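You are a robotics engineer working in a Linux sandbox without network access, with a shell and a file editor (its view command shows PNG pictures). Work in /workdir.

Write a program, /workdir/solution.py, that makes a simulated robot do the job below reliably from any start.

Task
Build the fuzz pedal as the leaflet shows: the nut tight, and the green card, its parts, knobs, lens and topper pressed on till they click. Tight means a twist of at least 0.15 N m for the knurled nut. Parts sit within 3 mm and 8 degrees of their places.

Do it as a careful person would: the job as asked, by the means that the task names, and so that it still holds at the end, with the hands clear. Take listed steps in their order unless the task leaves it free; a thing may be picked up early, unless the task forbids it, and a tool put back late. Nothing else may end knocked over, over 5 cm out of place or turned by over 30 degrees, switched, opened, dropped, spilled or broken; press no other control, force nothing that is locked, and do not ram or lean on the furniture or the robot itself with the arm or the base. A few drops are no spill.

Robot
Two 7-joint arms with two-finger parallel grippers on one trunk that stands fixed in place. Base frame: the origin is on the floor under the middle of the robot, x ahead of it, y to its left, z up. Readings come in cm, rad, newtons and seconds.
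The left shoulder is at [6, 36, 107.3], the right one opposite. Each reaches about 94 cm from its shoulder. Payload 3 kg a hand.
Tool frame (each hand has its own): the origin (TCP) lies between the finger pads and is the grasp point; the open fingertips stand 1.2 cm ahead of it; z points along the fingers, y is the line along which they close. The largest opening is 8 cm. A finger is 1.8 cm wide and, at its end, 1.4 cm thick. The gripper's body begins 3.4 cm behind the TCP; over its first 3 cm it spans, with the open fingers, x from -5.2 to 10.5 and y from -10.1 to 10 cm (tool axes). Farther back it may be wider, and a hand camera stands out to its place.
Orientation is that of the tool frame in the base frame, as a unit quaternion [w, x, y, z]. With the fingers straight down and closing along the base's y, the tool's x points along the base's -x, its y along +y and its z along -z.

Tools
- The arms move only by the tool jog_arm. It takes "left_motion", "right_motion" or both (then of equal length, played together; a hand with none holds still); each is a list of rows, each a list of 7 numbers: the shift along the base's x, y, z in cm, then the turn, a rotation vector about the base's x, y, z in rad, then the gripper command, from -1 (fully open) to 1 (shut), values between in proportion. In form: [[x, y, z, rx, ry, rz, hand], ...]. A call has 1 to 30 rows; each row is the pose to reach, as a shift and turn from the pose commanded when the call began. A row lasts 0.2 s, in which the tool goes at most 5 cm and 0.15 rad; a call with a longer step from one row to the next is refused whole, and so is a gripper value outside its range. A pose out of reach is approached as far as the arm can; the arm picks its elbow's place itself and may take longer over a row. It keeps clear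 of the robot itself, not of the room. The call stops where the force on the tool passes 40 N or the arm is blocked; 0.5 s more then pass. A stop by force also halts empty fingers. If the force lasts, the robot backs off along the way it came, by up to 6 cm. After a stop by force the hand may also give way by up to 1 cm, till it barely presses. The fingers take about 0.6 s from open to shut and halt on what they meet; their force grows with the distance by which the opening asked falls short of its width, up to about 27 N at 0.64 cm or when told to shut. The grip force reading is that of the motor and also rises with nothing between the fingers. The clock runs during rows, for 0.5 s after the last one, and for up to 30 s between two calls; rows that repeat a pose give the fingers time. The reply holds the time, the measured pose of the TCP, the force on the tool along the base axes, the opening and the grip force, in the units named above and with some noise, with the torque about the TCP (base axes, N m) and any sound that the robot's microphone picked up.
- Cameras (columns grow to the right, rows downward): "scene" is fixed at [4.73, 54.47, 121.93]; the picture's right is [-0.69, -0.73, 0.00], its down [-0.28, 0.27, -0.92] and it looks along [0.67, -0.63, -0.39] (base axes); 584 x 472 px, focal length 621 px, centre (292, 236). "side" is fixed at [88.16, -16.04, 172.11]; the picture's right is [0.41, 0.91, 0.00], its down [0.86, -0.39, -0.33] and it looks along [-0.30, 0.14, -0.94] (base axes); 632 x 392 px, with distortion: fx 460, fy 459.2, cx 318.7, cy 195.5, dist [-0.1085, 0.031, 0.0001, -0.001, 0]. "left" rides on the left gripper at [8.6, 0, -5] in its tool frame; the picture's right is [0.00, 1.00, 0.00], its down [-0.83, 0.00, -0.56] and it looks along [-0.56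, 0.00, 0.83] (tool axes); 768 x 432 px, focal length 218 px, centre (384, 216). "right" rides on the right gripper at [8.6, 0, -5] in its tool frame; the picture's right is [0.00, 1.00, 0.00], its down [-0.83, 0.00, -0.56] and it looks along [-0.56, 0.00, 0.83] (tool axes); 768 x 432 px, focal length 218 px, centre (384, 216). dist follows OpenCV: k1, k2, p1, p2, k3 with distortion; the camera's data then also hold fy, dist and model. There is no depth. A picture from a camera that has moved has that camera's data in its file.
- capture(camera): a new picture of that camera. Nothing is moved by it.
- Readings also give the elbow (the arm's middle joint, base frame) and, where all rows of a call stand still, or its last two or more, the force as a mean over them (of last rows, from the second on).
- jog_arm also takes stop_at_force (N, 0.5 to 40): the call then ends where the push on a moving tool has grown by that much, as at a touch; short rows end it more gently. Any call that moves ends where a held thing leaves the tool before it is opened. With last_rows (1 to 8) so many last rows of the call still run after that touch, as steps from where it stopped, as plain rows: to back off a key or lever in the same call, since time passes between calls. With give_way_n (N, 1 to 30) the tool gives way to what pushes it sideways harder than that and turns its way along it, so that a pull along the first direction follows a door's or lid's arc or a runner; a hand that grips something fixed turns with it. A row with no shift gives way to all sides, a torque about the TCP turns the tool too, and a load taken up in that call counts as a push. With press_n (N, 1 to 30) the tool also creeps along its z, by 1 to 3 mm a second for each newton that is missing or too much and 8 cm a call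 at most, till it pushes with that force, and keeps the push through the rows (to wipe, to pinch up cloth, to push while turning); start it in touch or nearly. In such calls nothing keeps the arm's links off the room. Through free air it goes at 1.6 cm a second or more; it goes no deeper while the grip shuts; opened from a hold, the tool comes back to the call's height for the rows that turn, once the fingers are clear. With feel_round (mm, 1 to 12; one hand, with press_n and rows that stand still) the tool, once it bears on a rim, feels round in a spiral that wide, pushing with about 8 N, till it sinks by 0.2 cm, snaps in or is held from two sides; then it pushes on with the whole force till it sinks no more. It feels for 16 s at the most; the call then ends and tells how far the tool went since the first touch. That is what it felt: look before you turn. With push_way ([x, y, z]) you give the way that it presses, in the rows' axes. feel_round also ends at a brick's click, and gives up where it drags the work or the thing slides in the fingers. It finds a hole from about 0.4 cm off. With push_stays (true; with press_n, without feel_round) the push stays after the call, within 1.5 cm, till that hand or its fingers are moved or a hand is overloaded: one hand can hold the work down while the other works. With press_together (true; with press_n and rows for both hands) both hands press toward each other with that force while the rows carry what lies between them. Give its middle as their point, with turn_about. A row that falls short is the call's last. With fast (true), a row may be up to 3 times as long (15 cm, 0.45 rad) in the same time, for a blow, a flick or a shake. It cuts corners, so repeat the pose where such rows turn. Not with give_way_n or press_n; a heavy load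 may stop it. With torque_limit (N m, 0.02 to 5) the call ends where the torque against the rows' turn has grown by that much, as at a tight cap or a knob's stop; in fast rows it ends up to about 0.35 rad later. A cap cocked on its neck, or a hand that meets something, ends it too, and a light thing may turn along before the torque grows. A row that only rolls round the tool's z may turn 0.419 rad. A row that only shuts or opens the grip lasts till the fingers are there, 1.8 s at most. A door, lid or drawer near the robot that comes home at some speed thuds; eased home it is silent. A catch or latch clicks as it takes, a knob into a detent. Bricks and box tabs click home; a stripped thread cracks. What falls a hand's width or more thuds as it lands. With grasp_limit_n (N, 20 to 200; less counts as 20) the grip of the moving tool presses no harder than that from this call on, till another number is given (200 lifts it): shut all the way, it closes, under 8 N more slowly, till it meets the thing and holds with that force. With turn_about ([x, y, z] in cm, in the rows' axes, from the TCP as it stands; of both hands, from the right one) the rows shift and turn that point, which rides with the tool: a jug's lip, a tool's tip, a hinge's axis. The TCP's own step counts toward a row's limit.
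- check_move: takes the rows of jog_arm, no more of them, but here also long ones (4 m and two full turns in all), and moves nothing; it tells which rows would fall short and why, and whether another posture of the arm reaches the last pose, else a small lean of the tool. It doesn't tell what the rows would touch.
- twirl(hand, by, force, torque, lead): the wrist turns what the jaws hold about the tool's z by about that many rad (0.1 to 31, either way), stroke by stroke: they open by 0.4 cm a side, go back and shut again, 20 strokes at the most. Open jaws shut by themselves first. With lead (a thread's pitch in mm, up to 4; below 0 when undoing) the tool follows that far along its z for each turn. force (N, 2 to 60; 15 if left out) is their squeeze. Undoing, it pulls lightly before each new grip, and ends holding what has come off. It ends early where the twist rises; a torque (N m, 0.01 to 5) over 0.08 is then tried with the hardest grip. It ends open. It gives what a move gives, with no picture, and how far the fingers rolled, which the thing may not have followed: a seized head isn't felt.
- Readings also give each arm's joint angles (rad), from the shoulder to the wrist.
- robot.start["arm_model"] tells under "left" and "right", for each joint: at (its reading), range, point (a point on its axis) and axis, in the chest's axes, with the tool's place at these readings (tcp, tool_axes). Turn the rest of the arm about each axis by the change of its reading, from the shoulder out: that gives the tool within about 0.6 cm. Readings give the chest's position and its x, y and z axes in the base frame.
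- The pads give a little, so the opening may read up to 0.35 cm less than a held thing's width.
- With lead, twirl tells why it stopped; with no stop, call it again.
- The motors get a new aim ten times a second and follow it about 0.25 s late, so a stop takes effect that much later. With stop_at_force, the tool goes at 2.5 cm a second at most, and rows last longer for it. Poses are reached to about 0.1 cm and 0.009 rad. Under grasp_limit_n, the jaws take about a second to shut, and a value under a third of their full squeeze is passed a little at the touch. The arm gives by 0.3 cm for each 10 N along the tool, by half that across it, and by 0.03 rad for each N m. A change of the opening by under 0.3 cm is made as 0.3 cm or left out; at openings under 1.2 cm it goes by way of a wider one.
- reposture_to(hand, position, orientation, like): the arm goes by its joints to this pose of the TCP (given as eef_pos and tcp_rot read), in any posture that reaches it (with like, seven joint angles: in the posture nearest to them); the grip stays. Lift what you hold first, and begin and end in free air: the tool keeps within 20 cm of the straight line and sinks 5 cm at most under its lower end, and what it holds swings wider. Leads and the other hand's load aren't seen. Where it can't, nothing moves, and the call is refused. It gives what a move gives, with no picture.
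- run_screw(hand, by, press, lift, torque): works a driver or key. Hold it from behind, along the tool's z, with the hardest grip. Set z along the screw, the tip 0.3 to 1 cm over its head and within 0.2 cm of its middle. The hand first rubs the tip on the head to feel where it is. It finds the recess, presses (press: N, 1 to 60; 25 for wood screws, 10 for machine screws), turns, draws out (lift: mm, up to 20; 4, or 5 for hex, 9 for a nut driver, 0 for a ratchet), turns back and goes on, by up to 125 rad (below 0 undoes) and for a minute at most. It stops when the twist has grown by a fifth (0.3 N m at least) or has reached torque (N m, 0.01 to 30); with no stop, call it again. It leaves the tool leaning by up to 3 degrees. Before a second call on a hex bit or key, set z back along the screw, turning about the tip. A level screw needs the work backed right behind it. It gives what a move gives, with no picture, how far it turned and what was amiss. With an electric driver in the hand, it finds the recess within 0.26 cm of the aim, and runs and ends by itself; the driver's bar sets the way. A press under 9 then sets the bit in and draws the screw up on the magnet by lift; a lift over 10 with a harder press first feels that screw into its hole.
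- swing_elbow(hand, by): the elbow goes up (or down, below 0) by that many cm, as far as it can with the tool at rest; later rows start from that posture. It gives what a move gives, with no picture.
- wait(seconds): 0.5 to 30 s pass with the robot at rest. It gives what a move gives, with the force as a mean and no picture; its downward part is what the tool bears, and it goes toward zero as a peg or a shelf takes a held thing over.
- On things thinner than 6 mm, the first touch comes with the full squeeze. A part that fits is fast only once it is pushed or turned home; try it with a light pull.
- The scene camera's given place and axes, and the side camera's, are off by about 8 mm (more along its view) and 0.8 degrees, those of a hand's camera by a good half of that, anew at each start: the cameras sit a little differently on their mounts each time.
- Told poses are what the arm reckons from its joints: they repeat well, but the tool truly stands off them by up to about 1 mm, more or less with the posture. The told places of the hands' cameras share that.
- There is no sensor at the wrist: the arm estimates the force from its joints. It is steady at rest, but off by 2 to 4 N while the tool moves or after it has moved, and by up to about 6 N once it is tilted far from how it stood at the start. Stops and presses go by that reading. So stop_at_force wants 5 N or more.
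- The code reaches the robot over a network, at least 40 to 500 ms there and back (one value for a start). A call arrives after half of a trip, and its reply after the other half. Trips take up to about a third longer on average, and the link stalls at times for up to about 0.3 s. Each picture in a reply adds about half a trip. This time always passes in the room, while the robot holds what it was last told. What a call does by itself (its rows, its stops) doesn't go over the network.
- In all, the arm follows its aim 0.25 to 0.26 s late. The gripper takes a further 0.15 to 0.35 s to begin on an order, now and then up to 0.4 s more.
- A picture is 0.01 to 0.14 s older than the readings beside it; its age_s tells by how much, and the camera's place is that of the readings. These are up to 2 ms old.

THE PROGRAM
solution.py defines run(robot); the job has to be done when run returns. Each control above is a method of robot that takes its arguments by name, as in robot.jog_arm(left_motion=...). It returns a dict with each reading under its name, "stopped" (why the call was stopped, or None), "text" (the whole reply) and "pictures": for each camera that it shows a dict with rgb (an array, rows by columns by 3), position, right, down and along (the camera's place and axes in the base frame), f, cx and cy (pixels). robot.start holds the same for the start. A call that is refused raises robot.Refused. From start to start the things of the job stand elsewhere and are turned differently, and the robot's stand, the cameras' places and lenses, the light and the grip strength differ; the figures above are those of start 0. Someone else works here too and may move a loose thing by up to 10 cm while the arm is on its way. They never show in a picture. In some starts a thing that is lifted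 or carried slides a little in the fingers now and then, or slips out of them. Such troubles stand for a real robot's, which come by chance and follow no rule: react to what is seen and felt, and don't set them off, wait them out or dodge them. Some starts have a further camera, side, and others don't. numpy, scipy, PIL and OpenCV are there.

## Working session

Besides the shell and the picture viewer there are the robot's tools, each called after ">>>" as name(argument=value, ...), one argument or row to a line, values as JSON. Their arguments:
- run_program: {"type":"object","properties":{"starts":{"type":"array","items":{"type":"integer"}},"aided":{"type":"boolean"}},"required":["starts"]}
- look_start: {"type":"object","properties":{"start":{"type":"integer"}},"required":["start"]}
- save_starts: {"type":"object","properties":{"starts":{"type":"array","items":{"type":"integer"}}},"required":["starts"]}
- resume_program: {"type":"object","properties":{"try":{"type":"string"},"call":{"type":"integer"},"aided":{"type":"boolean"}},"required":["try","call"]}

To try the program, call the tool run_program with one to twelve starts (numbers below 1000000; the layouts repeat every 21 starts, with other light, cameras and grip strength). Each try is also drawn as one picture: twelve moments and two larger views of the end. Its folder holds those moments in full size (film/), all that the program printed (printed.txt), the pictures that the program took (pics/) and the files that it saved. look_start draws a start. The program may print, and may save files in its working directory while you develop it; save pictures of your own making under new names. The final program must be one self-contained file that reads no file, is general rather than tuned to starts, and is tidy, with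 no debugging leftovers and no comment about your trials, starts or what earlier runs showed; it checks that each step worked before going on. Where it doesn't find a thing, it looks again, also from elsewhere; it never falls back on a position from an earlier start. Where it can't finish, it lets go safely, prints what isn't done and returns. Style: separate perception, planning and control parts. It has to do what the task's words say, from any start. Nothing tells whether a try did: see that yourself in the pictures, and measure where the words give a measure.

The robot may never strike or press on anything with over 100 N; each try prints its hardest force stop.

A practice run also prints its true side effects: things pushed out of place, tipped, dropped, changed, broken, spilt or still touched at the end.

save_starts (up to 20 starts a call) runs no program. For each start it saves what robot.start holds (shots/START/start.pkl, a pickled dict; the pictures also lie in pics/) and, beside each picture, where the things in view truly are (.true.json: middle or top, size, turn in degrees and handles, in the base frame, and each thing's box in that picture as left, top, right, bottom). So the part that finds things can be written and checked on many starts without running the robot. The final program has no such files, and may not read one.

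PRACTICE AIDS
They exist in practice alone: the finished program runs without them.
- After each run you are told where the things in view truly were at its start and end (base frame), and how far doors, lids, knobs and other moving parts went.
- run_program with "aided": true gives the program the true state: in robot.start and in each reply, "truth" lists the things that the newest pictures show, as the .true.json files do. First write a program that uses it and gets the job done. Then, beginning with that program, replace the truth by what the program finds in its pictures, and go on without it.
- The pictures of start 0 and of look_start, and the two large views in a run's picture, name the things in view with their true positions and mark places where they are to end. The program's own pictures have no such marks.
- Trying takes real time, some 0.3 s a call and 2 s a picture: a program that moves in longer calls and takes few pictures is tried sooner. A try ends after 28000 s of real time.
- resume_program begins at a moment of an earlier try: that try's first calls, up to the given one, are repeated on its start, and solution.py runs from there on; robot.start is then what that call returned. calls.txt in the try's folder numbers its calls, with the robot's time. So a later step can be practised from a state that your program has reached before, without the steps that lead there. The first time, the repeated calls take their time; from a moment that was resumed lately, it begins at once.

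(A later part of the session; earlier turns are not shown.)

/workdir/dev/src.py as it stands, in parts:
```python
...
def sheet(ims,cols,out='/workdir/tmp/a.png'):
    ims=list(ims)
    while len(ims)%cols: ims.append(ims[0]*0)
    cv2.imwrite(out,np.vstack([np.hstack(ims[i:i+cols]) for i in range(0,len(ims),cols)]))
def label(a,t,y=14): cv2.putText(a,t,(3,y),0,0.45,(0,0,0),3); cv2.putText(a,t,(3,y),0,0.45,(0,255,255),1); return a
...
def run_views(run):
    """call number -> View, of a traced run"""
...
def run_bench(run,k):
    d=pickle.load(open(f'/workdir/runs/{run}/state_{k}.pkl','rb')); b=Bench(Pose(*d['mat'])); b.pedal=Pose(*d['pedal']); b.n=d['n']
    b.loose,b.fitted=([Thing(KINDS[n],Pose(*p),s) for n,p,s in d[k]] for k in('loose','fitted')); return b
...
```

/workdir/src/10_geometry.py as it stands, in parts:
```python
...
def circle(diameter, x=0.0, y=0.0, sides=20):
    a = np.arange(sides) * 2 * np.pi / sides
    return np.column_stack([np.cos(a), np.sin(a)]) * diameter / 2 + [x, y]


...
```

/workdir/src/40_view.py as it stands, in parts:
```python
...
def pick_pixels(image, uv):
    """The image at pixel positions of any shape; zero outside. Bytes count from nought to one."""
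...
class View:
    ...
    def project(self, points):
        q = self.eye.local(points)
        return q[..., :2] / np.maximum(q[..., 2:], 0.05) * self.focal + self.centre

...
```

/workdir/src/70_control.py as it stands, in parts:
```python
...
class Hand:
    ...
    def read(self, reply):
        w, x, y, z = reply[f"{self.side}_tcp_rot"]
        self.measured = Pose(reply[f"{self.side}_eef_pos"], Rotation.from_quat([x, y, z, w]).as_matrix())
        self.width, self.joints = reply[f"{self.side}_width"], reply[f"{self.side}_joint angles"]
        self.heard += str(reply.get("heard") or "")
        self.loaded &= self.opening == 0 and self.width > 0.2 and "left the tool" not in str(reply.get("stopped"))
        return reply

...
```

>>> run_program(
  starts=[109,110,111,112,113,114,115,101],
  aided=true,
)

```text
start 109: the program ran to its end; ended at 1608 s after 753 calls; force stops 0; side effects: none; picture: runs/036_start109/film.png
truly, at the start (base frame, cm): pedal battery middle [67.4, 17.2, 75.9], turned -103.0 degrees; board spacer middle [44.1, 13.2, 76.9], turned 135.0 degrees; board spacer middle [45.4, 25.5, 75.9], turned -29.0 degrees; board spacer middle [45.5, 4.1, 76.9], turned 65.0 degrees; board spacer middle [58.4, 11.9, 76.9], turned -145.0 degrees; pedal cover middle [54.2, -1.2, 77.8], turned -90.0 degrees; switch washer middle [60.0, -33.5, 77.0], turned -90.0 degrees; pedal circuit card middle [54.2, 7.2, 78.8], turned -90.0 degrees; chip middle [64.5, -11.9, 76.4], turned 42.0 degrees; film capacitor middle [44.8, -12.0, 76.4], turned 105.0 degrees; film capacitor middle [42.7, -31.5, 75.4], turned 19.0 degrees; knurled nut middle [44.1, -42.8, 76.4], turned 0.0 degrees; pedal knob middle [60.1, -39.4, 76.7],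 turned 173.0 degrees; pedal knob middle [41.7, -21.6, 75.9], turned 99.0 degrees; pedal knob middle [53.7, -39.0, 76.7], turned -159.0 degrees; lamp lens middle [50.0, -42.8, 76.5], turned -170.0 degrees
truly, at the end (base frame, cm): pedal battery middle [54.2, -12.1, 77.2], turned -90.0 degrees; pedal cover middle [54.2, -12.0, 78.2], turned -90.0 degrees; switch washer middle [50.0, -12.0, 80.1], turned -90.0 degrees; pedal circuit card middle [54.3, -12.0, 80.1], turned -90.0 degrees; film capacitor middle [54.6, -13.7, 79.0], turned 90.0 degrees; film capacitor middle [52.2, -13.7, 79.0], turned 90.0 degrees; knurled nut middle [50.1, -12.0, 80.7], turned -14.0 degrees; pedal knob middle [56.3, -12.0, 80.9], turned -89.0 degrees; pedal knob middle [58.9, -13.4, 80.9], turned -90.0 degrees; pedal knob middle [58.9, -10.6, 80.9], turned -90.0 degrees; lamp lens middle [53.3, -12.0, 80.6], turned -169.0 degrees; switch topper middle [50.1, -12.0, 82.0], turned -37.0 degrees; parcel middle [74.2, 57.0, 78.5], turned -90.0 degrees; letter middle [76.8, -60.0, 75.2], turned -178.0 degrees; letter middle [76.8, -60.0, 75.1], turned -180.0 degrees
The pedal is built.

start 110: the program ran to its end; ended at 698 s after 305 calls; force stops 0; side effects: none; picture: runs/036_start110/film.png
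truly, at the start (base frame, cm): pedal battery middle [59.8, 31.5, 76.9], turned 132.0 degrees; board spacer middle [81.7, 20.4, 75.9], turned 123.0 degrees; board spacer middle [59.2, 38.7, 75.9], turned 8.0 degrees; board spacer middle [78.0, 17.8, 76.9], turned 7.0 degrees; board spacer middle [79.7, 38.9, 75.9], turned 42.0 degrees; pedal cover middle [69.2, 13.8, 77.8], turned -90.0 degrees; switch washer middle [75.0, -18.5, 77.0], turned -90.0 degrees; pedal circuit card middle [69.2, 22.2, 78.8], turned -90.0 degrees; chip middle [75.4, -5.5, 77.0], turned -90.0 degrees; film capacitor middle [71.2, -27.9, 76.4], turned 79.0 degrees; film capacitor middle [56.4, -9.1, 75.4], turned -52.0 degrees; knurled nut middle [57.7, -21.0, 75.9], turned -65.0 degrees; pedal knob middle [75.4, -25.2, 76.7], turned 120.0 degrees; pedal knob middle [67.8, -24.1, 76.7], turned 57.0 degrees; pedal knob middle [76.4, -29.1, 76.7], turned 118.0 degrees; lamp lens middle [60.5, -26.9, 76.5], turned 48.0 degrees
truly, at the end (base frame, cm): pedal battery middle [59.8, 31.5, 76.9], turned 132.0 degrees; board spacer middle [85.3, 25.7, 75.9], turned 123.0 degrees; board spacer middle [59.2, 38.7, 75.9], turned 8.0 degrees; board spacer middle [74.7, 1.0, 77.2], turned 6.0 degrees; board spacer middle [79.7, 38.9, 75.9], turned 42.0 degrees; pedal cover middle [69.2, 13.8, 77.8], turned -90.0 degrees; switch washer middle [75.0, -18.5, 77.0], turned -90.0 degrees; pedal circuit card middle [69.2, 22.2, 78.8], turned -90.0 degrees; chip middle [75.4, -5.5, 77.0], turned -90.0 degrees; film capacitor middle [71.2, -27.9, 76.4], turned 80.0 degrees; film capacitor middle [56.4, -9.1, 75.4], turned -52.0 degrees; knurled nut middle [57.7, -21.0, 75.9], turned -65.0 degrees; pedal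 knob middle [75.4, -25.2, 76.7], turned 120.0 degrees; pedal knob middle [67.8, -24.1, 76.7], turned 57.0 degrees; pedal knob middle [76.4, -29.1, 76.7], turned 118.0 degrees; lamp lens middle [60.5, -26.9, 76.5], turned 48.0 degrees
Stopped: the spacer would not go on. Not done: spacer, spacer, spacer, battery, card, red capacitor, yellow capacitor, chip, cover, washer, nut, knob, knob, knob, topper, lens.

start 111: the program ran to its end; ended at 1514 s after 669 calls; force stops 0; side effects: none; picture: runs/036_start111/film.png
truly, at the start (base frame, cm): pedal battery middle [53.0, 34.6, 76.9], turned -85.0 degrees; board spacer middle [65.8, 21.3, 75.9], turned -32.0 degrees; board spacer middle [55.3, 39.4, 75.9], turned 24.0 degrees; board spacer middle [66.0, 28.2, 75.9], turned -68.0 degrees; board spacer middle [63.9, 36.9, 75.9], turned 79.0 degrees; pedal cover middle [50.3, 10.8, 77.8], turned -93.0 degrees; switch washer middle [60.0, -18.5, 77.0], turned -90.0 degrees; pedal circuit card middle [54.2, 22.2, 78.8], turned -90.0 degrees; chip middle [64.2, 3.2, 76.4], turned 58.0 degrees; film capacitor middle [65.8, -17.9, 75.6], turned 0.0 degrees; film capacitor middle [48.4, -5.5, 76.6], turned -90.0 degrees; knurled nut middle [42.9, -23.7, 76.0], turned -176.0 degrees; pedal knob middle [58.9, -25.6, 76.7], turned -83.0 degrees; pedal knob middle [42.7, -16.8, 75.9], turned -109.0 degrees; pedal knob middle [50.1, -28.3, 76.7], turned -43.0 degrees; lamp lens middle [63.8, -21.8, 76.5], turned 75.0 degrees
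truly, at the end (base frame, cm): pedal battery middle [54.3, 3.0, 77.2], turned -90.0 degrees; board spacer middle [59.9, 1.0, 77.2], turned -32.0 degrees; board spacer middle [48.7, 5.0, 77.2], turned 23.0 degrees; board spacer middle [59.9, 5.0, 77.2], turned -82.0 degrees; board spacer middle [48.7, 1.0, 77.2], turned 108.0 degrees; pedal cover middle [54.2, 3.0, 78.2], turned -90.0 degrees; switch washer middle [50.1, 3.0, 80.1], turned -90.0 degrees; pedal circuit card middle [54.3, 3.0, 80.1], turned -90.0 degrees; chip middle [53.3, 4.5, 78.8], turned -90.0 degrees; film capacitor middle [54.6, 1.3, 79.0], turned -90.0 degrees; film capacitor middle [52.2, 1.3, 79.0], turned -90.0 degrees; knurled nut middle [50.1, 3.0, 80.7], turned 167.0 degrees; pedal knob middle [58.9, 4.4, 80.9], turned -90.0 degrees; pedal knob middle [58.9, 1.6, 80.9], turned -89.0 degrees; pedal knob middle [56.3, 3.0, 80.9], turned -90.0 degrees; lamp lens middle [53.3, 3.0, 80.6], turned 76.0 degrees
The pedal is built.

start 112: the program ran to its end; ended at 1394 s after 673 calls; force stops 0; side effects: none; picture: runs/036_start112/film.png
truly, at the start (base frame, cm): pedal battery middle [66.4, 22.1, 75.9], turned -163.0 degrees; board spacer middle [62.1, 3.9, 76.9], turned -86.0 degrees; board spacer middle [59.2, 24.1, 75.9], turned -155.0 degrees; board spacer middle [56.4, 12.2, 76.9], turned 128.0 degrees; board spacer middle [44.5, 7.3, 76.9], turned -54.0 degrees; pedal cover middle [54.2, -1.2, 77.8], turned -90.0 degrees; switch washer middle [60.0, -33.5, 77.0], turned -90.0 degrees; pedal circuit card middle [54.2, 7.2, 78.8], turned -90.0 degrees; chip middle [55.2, -36.9, 76.4], turned -127.0 degrees; film capacitor middle [58.4, -43.9, 76.4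], turned 119.0 degrees; film capacitor middle [42.5, -23.4, 75.4], turned -155.0 degrees; knurled nut middle [43.2, -39.4, 76.1], turned 1.0 degrees; pedal knob middle [49.0, -37.9, 76.7], turned 90.0 degrees; pedal knob middle [63.0, -38.7, 76.7], turned 119.0 degrees; pedal knob middle [42.6, -33.5, 75.7], turned -69.0 degrees; lamp lens middle [49.2, -44.9, 76.5], turned -10.0 degrees
truly, at the end (base frame, cm): pedal battery middle [54.3, -12.0, 77.2], turned -90.0 degrees; board spacer middle [59.8, -14.0, 77.2], turned -87.0 degrees; board spacer middle [48.6, -10.0, 77.2], turned -155.0 degrees; board spacer middle [59.8, -10.0, 77.2], turned -62.0 degrees; pedal cover middle [54.2, -12.0, 78.2], turned -90.0 degrees; switch washer middle [50.0, -12.1, 80.1], turned -89.0 degrees; pedal circuit card middle [54.2, -12.0, 80.1], turned -90.0 degrees; chip middle [53.2, -10.5, 78.8], turned -90.0 degrees; film capacitor middle [54.5, -13.7, 79.0], turned 90.0 degrees; film capacitor middle [52.1, -13.7, 79.0], turned -90.0 degrees; knurled nut middle [50.0, -12.0, 80.7], turned -14.0 degrees; pedal knob middle [58.8, -10.6, 80.9], turned -90.0 degrees; pedal knob middle [56.2, -12.0, 80.9], turned -91.0 degrees; pedal knob middle [58.8, -13.4, 80.9], turned -91.0 degrees; lamp lens middle [53.2, -12.0, 80.6], turned -11.0 degrees; switch topper middle [50.0, -12.0, 82.0], turned 141.0 degrees
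The pedal is built.

start 113: the program ran to its end; ended at 763 s after 386 calls; force stops 0; side effects: none; picture: runs/036_start113/film.png
truly, at the start (base frame, cm): pedal battery middle [70.6, 2.4, 76.6], turned 63.0 degrees; board spacer middle [55.1, 26.9, 75.9], turned -84.0 degrees; board spacer middle [49.8, 12.7, 76.9], turned -2.0 degrees; board spacer middle [59.0, 12.7, 76.9], turned -107.0 degrees; board spacer middle [72.8, 15.6, 75.9], turned 104.0 degrees; pedal cover middle [59.2, -1.2, 77.8], turned -90.0 degrees; switch washer middle [65.0, -33.5, 77.0], turned -90.0 degrees; pedal circuit card middle [59.2, 7.2, 78.8], turned -90.0 degrees; chip middle [54.1, -40.8, 76.4], turned -111.0 degrees; film capacitor middle [47.0, -20.5, 75.4], turned -11.0 degrees; film capacitor middle [46.4, -13.9, 75.4], turned -35.0 degrees; knurled nut middle [47.8, -31.4, 75.9], turned 130.0 degrees; pedal knob middle [55.8, -37.4, 76.7], turned -94.0 degrees; pedal knob middle [47.5, -26.2, 76.1], turned -138.0 degrees; pedal knob middle [53.4, -27.0, 76.7], turned -90.0 degrees; lamp lens middle [69.0, -36.3, 76.5], turned -72.0 degrees
truly, at the end (base frame, cm): pedal battery middle [70.6, 2.4, 76.6], turned 63.0 degrees; board spacer middle [53.6, -10.0, 77.2], turned -84.0 degrees; board spacer middle [64.8, -10.0, 77.2], turned -17.0 degrees; board spacer middle [64.8, -14.0, 77.2], turned -94.0 degrees; board spacer middle [53.6, -13.9, 77.2], turned 102.0 degrees; pedal cover middle [59.2, -1.2, 77.8], turned -90.0 degrees; switch washer middle [65.0, -33.5, 77.0], turned -90.0 degrees; pedal circuit card middle [59.2, 7.2, 78.8], turned -90.0 degrees; chip middle [54.1, -40.8, 76.4], turned -111.0 degrees; film capacitor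 middle [47.0, -20.5, 75.4], turned -11.0 degrees; film capacitor middle [46.4, -13.9, 75.4], turned -35.0 degrees; knurled nut middle [47.8, -31.4, 75.9], turned 130.0 degrees; pedal knob middle [55.8, -37.4, 76.7], turned -94.0 degrees; pedal knob middle [47.5, -26.2, 76.1], turned -139.0 degrees; pedal knob middle [53.4, -27.0, 76.7], turned -90.0 degrees; lamp lens middle [69.0, -36.3, 76.5], turned -72.0 degrees
Stopped: the battery would not go on. Not done: battery, card, red capacitor, yellow capacitor, chip, cover, washer, nut, knob, knob, knob, topper, lens.

start 114: the program ran to its end; ended at 1532 s after 626 calls; force stops 0; side effects: none; picture: runs/036_start114/film.png
truly, at the start (base frame, cm): pedal battery middle [75.1, 18.5, 76.8], turned -46.0 degrees; board spacer middle [75.3, 13.4, 75.9], turned -81.0 degrees; board spacer middle [65.9, 27.1, 75.9], turned -120.0 degrees; board spacer middle [65.0, 19.9, 76.9], turned -180.0 degrees; board spacer middle [60.4, 31.3, 75.9], turned -131.0 degrees; pedal cover middle [58.7, 1.4, 77.8], turned 95.0 degrees; switch washer middle [70.0, -28.5, 77.0], turned -90.0 degrees; pedal circuit card middle [64.2, 12.2, 78.8], turned -90.0 degrees; chip middle [53.9, -7.2, 76.4], turned 169.0 degrees; film capacitor middle [76.3, -31.4, 75.6], turned 12.0 degrees; film capacitor middle [58.4, -15.5, 76.6], turned -90.0 degrees; knurled nut middle [66.8, -34.6, 76.4], turned 129.0 degrees; pedal knob middle [54.3, -34.2, 76.7], turned -2.0 degrees; pedal knob middle [64.2, -22.0, 76.7], turned -90.0 degrees; pedal knob middle [53.8, -17.5, 76.7], turned -179.0 degrees; lamp lens middle [72.6, -32.0, 76.5], turned 179.0 degrees
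truly, at the end (base frame, cm): pedal battery middle [64.3, -6.9, 77.2], turned -90.0 degrees; board spacer middle [69.9, -8.9, 77.2], turned -79.0 degrees; board spacer middle [58.7, -9.0, 77.2], turned -90.0 degrees; board spacer middle [69.8, -4.9, 77.2], turned -179.0 degrees; board spacer middle [58.7, -5.0, 77.2], turned -125.0 degrees; pedal cover middle [64.3, -7.0, 78.2], turned -90.0 degrees; switch washer middle [60.1, -7.0, 80.1], turned -90.0 degrees; pedal circuit card middle [64.3, -7.0, 80.1], turned -90.0 degrees; chip middle [63.3, -5.5, 78.8], turned -91.0 degrees; film capacitor middle [64.6, -8.7, 79.0], turned 90.0 degrees; film capacitor middle [62.2, -8.7, 79.0], turned -90.0 degrees; knurled nut middle [60.1, -7.0, 80.7], turned 114.0 degrees; pedal knob middle [66.3, -7.0, 80.9], turned -90.0 degrees; pedal knob middle [68.9, -5.6, 80.9], turned -91.0 degrees; pedal knob middle [68.9, -8.4, 80.9], turned -90.0 degrees; lamp lens middle [63.3, -7.0, 80.6], turned -174.0 degrees
The pedal is built.

start 115: the program ran to its end; ended at 744 s after 388 calls; force stops 0; side effects: none; picture: runs/036_start115/film.png
truly, at the start (base frame, cm): pedal battery middle [68.9, 32.8, 75.9], turned 14.0 degrees; board spacer middle [79.0, 29.1, 75.9], turned -77.0 degrees; board spacer middle [64.3, 29.6, 75.9], turned -163.0 degrees; board spacer middle [72.0, 16.9, 76.9], turned 57.0 degrees; board spacer middle [84.6, 17.2, 76.9], turned 83.0 degrees; pedal cover middle [74.2, 3.8, 77.8], turned -90.0 degrees; switch washer middle [80.0, -28.5, 77.0], turned -90.0 degrees; pedal circuit card middle [74.2, 12.2, 78.8], turned -90.0 degrees; chip middle [84.6, -24.0, 76.4], turned -9.0 degrees; film capacitor middle [76.2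, -36.4, 76.4], turned 99.0 degrees; film capacitor middle [63.0, -14.9, 75.7], turned 178.0 degrees; knurled nut middle [82.7, -37.7, 76.4], turned -23.0 degrees; pedal knob middle [61.4, -7.7, 75.9], turned -93.0 degrees; pedal knob middle [70.2, -32.0, 76.7], turned 53.0 degrees; pedal knob middle [61.7, -34.3, 75.9], turned -105.0 degrees; lamp lens middle [62.5, -24.7, 75.5], turned 86.0 degrees
truly, at the end (base frame, cm): pedal battery middle [74.3, -7.0, 77.2], turned -90.0 degrees; board spacer middle [68.7, -9.1, 77.2], turned -76.0 degrees; board spacer middle [68.7, -5.1, 77.2], turned -162.0 degrees; board spacer middle [79.9, -9.0, 77.2], turned 101.0 degrees; board spacer middle [79.8, -5.0, 77.2], turned 85.0 degrees; pedal cover middle [74.2, 3.8, 77.8], turned -90.0 degrees; switch washer middle [80.0, -28.5, 77.0], turned -90.0 degrees; pedal circuit card middle [74.2, -7.0, 80.1], turned -90.0 degrees; chip middle [84.6, -24.0, 76.4], turned -9.0 degrees; film capacitor middle [74.6, -8.7, 79.0], turned 90.0 degrees; film capacitor middle [72.2, -8.7, 79.0], turned 90.0 degrees; knurled nut middle [82.7, -37.7, 76.4], turned -23.0 degrees; pedal knob middle [61.4, -7.7, 75.9], turned -93.0 degrees; pedal knob middle [70.2, -32.0, 76.7], turned 53.0 degrees; pedal knob middle [61.7, -34.3, 75.9], turned -105.0 degrees; lamp lens middle [62.5, -24.7, 75.5], turned 86.0 degrees
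Stopped: the chip would not go on. Not done: chip, cover, washer, nut, knob, knob, knob, topper, lens.

start 101: the program ran to its end; ended at 1641 s after 754 calls; force stops 0; side effects: none; picture: runs/036_start101/film.png
truly, at the start (base frame, cm): pedal battery middle [64.6, 24.0, 76.9], turned 10.0 degrees; board spacer middle [74.7, 32.6, 75.9], turned -169.0 degrees; board spacer middle [76.7, 12.8, 75.9], turned -1.0 degrees; board spacer middle [68.9, 31.9, 75.9], turned -86.0 degrees; board spacer middle [72.2, 21.5, 76.9], turned -128.0 degrees; pedal cover middle [64.2, 8.8, 77.8], turned -90.0 degrees; switch washer middle [70.0, -23.5, 77.0], turned -90.0 degrees; pedal circuit card middle [64.2, 17.2, 78.8], turned -90.0 degrees; chip middle [76.7, -15.9, 75.4], turned 7.0 degrees; film capacitor middle [70.4, -28.0, 76.4], turned -24.0 degrees; film capacitor middle [60.5, -34.9, 76.4], turned -85.0 degrees; knurled nut middle [53.1, -19.6, 76.1], turned 148.0 degrees; pedal knob middle [54.7, -31.5, 76.7], turned 68.0 degrees; pedal knob middle [51.7, -3.8, 75.9], turned 99.0 degrees; pedal knob middle [73.6, -34.1, 76.7], turned -149.0 degrees; lamp lens middle [61.4, -27.5, 76.5], turned 17.0 degrees
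truly, at the end (base frame, cm): pedal battery middle [64.2, -2.0, 77.2], turned -90.0 degrees; pedal cover middle [64.3, -2.0, 78.2], turned -90.0 degrees; switch washer middle [60.0, -2.1, 80.1], turned -90.0 degrees; pedal circuit card middle [64.3, -2.0, 80.1], turned -90.0 degrees; film capacitor middle [64.6, -3.7, 79.0], turned -90.0 degrees; film capacitor middle [62.2, -3.7, 79.0], turned 90.0 degrees; knurled nut middle [60.1, -2.0, 80.7], turned 134.0 degrees; pedal knob middle [68.9, -0.6, 80.9], turned -90.0 degrees; pedal knob middle [68.9, -3.4, 80.9], turned -90.0 degrees; pedal knob middle [66.3, -2.0, 80.9], turned -89.0 degrees; lamp lens middle [63.3, -2.0, 80.6], turned 21.0 degrees; switch topper middle [60.1, -2.0, 82.0], turned -96.0 degrees
The pedal is built.
```

```bash
cd /workdir; python3 dev/sum.py 036 | cut -c1-700; for s in 110 113 115; do echo == $s; tac runs/036_start$s/trace.txt | sed '/=====/q' | tac | grep -v "straighten\|  ->" | cut -c1-150 | head -12; done
```

```text
start101 OK cpu117 t1641 mem324 n754 | 6red@205[mmFmmF]: | 8chip@380[mF]:SLIDE[-0.0, -0.1, 0.3]@413
start109 OK cpu120 t1608 mem354 n753 | 7yellow@268[mmFmmmF]:
start110 FAIL cpu108 t698 mem326 n305 | 1spacer@76[]:NOT; spacer cannot be taken where it lies. x24; **Stopped: the spacer would not go on. Not done: spacer, space
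start111 OK cpu116 t1514 mem336 n669 | 7yellow@235[mF]:NOT | 11nut@395[mF]:feel | 13knob@544[F]:feel
start112 OK cpu116 t1394 mem346 n673 | 4battery@149[F]:feel | 7yellow@271[mmmF]: | 14knob@586[F]:feel
start113 FAIL cpu132 t763 mem316 n386 | survey[]:missing [] low ['chip (-5.14,-28.84,0.46) s0.23'] | 4battery@167[]:battery cannot be taken where it lies. x24; **Stopped: the battery would not go on. Not done: battery, car
start114 OK cpu107 t1532 mem322 n626 | 
start115 FAIL cpu132 t744 mem331 n388 | survey[]:missing [] low ['chip (20.37,27.10,-0.59) s0.21'] | 8chip@311[]:no arm reaches there. x24; **Stopped: the chip would not go on. Not done: chip, cover, wa
== 110
[76] ===== 1 spacer cpu43 l [0.2, 1.0, 0.3, 1.2, -0.0, 0.9, -1.2]
[86]  NOT spacer (12.52,17.40,-0.02) yaw5 t0 s0.08 v3  TRUE d[3.5, 5.3, -0.1] y-147 t0
[89]  see spacer (16.08,22.73,-0.05) yaw4 t0 s0.64 v1  TRUE d[-0.0, -0.1, -0.0] y-147 t0
[89] Trying again: the spacer cannot be taken where it lies.
[98]  see spacer (16.07,22.78,-0.05) yaw4 t0 s0.70 v1  TRUE d[-0.0, -0.1, -0.0] y-147 t0
[98] Trying again: the spacer cannot be taken where it lies.
[107]  see spacer (16.10,22.74,-0.05) yaw5 t0 s0.66 v1  TRUE d[-0.1, -0.1, -0.0] y-147 t0
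[107] Trying again: the spacer cannot be taken where it lies.
[116]  see spacer (16.09,22.80,-0.05) yaw6 t0 s0.62 v1  TRUE d[-0.0, -0.1, -0.0] y-147 t0
[116] Trying again: the spacer cannot be taken where it lies.
[125]  see spacer (16.09,22.75,-0.05) yaw6 t0 s0.65 v1  TRUE d[-0.0, -0.1, -0.1] y-147 t0
[125] Trying again: the spacer cannot be taken where it lies.
== 113
[167] ===== 4 battery cpu60 r [0.9, 0.4, -0.4, 2.2, 0.8, 0.5, -1.7]
[170]  see battery (11.58,14.27,0.75) yaw152 t15 s0.73 v1  TRUE d[-0.3, 0.1, -0.2] y153 t18
[170] Trying again: the battery cannot be taken where it lies.
[179]  see battery (11.55,14.26,0.75) yaw151 t15 s0.79 v1  TRUE d[-0.3, 0.1, -0.2] y153 t18
[179] Trying again: the battery cannot be taken where it lies.
[188]  see battery (11.54,14.29,0.76) yaw151 t15 s0.75 v1  TRUE d[-0.3, 0.1, -0.2] y153 t18
[188] Trying again: the battery cannot be taken where it lies.
[197]  see battery (11.56,14.26,0.76) yaw151 t15 s0.77 v1  TRUE d[-0.3, 0.2, -0.2] y153 t18
[197] Trying again: the battery cannot be taken where it lies.
[206]  see battery (11.58,14.27,0.76) yaw151 t15 s0.75 v1  TRUE d[-0.3, 0.1, -0.2] y153 t18
[206] Trying again: the battery cannot be taken where it lies.
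[215]  see battery (11.53,14.26,0.76) yaw151 t15 s0.75 v1  TRUE d[-0.3, 0.2, -0.2] y153 t18
== 115
[311] ===== 8 chip cpu129 r [0.8, 0.9, -0.5, 1.5, 0.5, 0.9, 0.7]
[311] Trying again: no arm reaches there.
[315] Trying again: no arm reaches there.
[318] Trying again: no arm reaches there.
[321] Trying again: no arm reaches there.
[324] Trying again: no arm reaches there.
[327] Trying again: no arm reaches there.
[330] Trying again: no arm reaches there.
[333] Trying again: no arm reaches there.
[336] Trying again: no arm reaches there.
[339] Trying again: no arm reaches there.
[342] Trying again: no arm reaches there.
```

```bash
cd /workdir && cat > /tmp/o.py <<'EOF'
exec(open('/workdir/dev/src.py').read())
ims=[]
runs=['030_start63','031_start85','031_start86','031_start87','036_start109','036_start110','036_start111','036_start112','036_start113','036_start114','036_start115','032_start95','032_start96','032_start97']
for run in runs:
    V=run_views(run); B=run_bench(run,0); vs=[V[n] for n in V.list if n<=B.n][2:]; ppc=14
    xs=22-(np.arange(12*ppc)+.5)/ppc; ys=45-(np.arange(85*ppc)+.5)/ppc
    P=B.mat(np.stack(np.broadcast_arrays(xs[:,None],ys[None,:],-1.0),-1))
    best=np.zeros(P.shape[:2]); a=np.zeros((*P.shape[:2],3),np.uint8)
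    for v in vs:
        uv=v.project(P); w=pick_pixels(v.clear,uv)/np.linalg.norm(P-v.eye.pos,axis=-1); m=w>best
        a[m]=cv2.remap(v.raw,*uv.astype(np.float32).transpose(2,0,1),cv2.INTER_CUBIC)[...,::-1][m]; best[m]=w[m]
    a=a[3*ppc:10*ppc].copy()
    for x in (13,14,15,16):
        for y in range(-35,45,5): cv2.circle(a,(int((45-y)*ppc),int((19-x)*ppc)),2 if y==0 else 1,(255,0,255) if x!=15 else (0,0,255),-1)
    ims.append(label(a,run[4:]))
sheet(ims,1)
EOF
python3 /tmp/o.py
```

```text
(no output)
```

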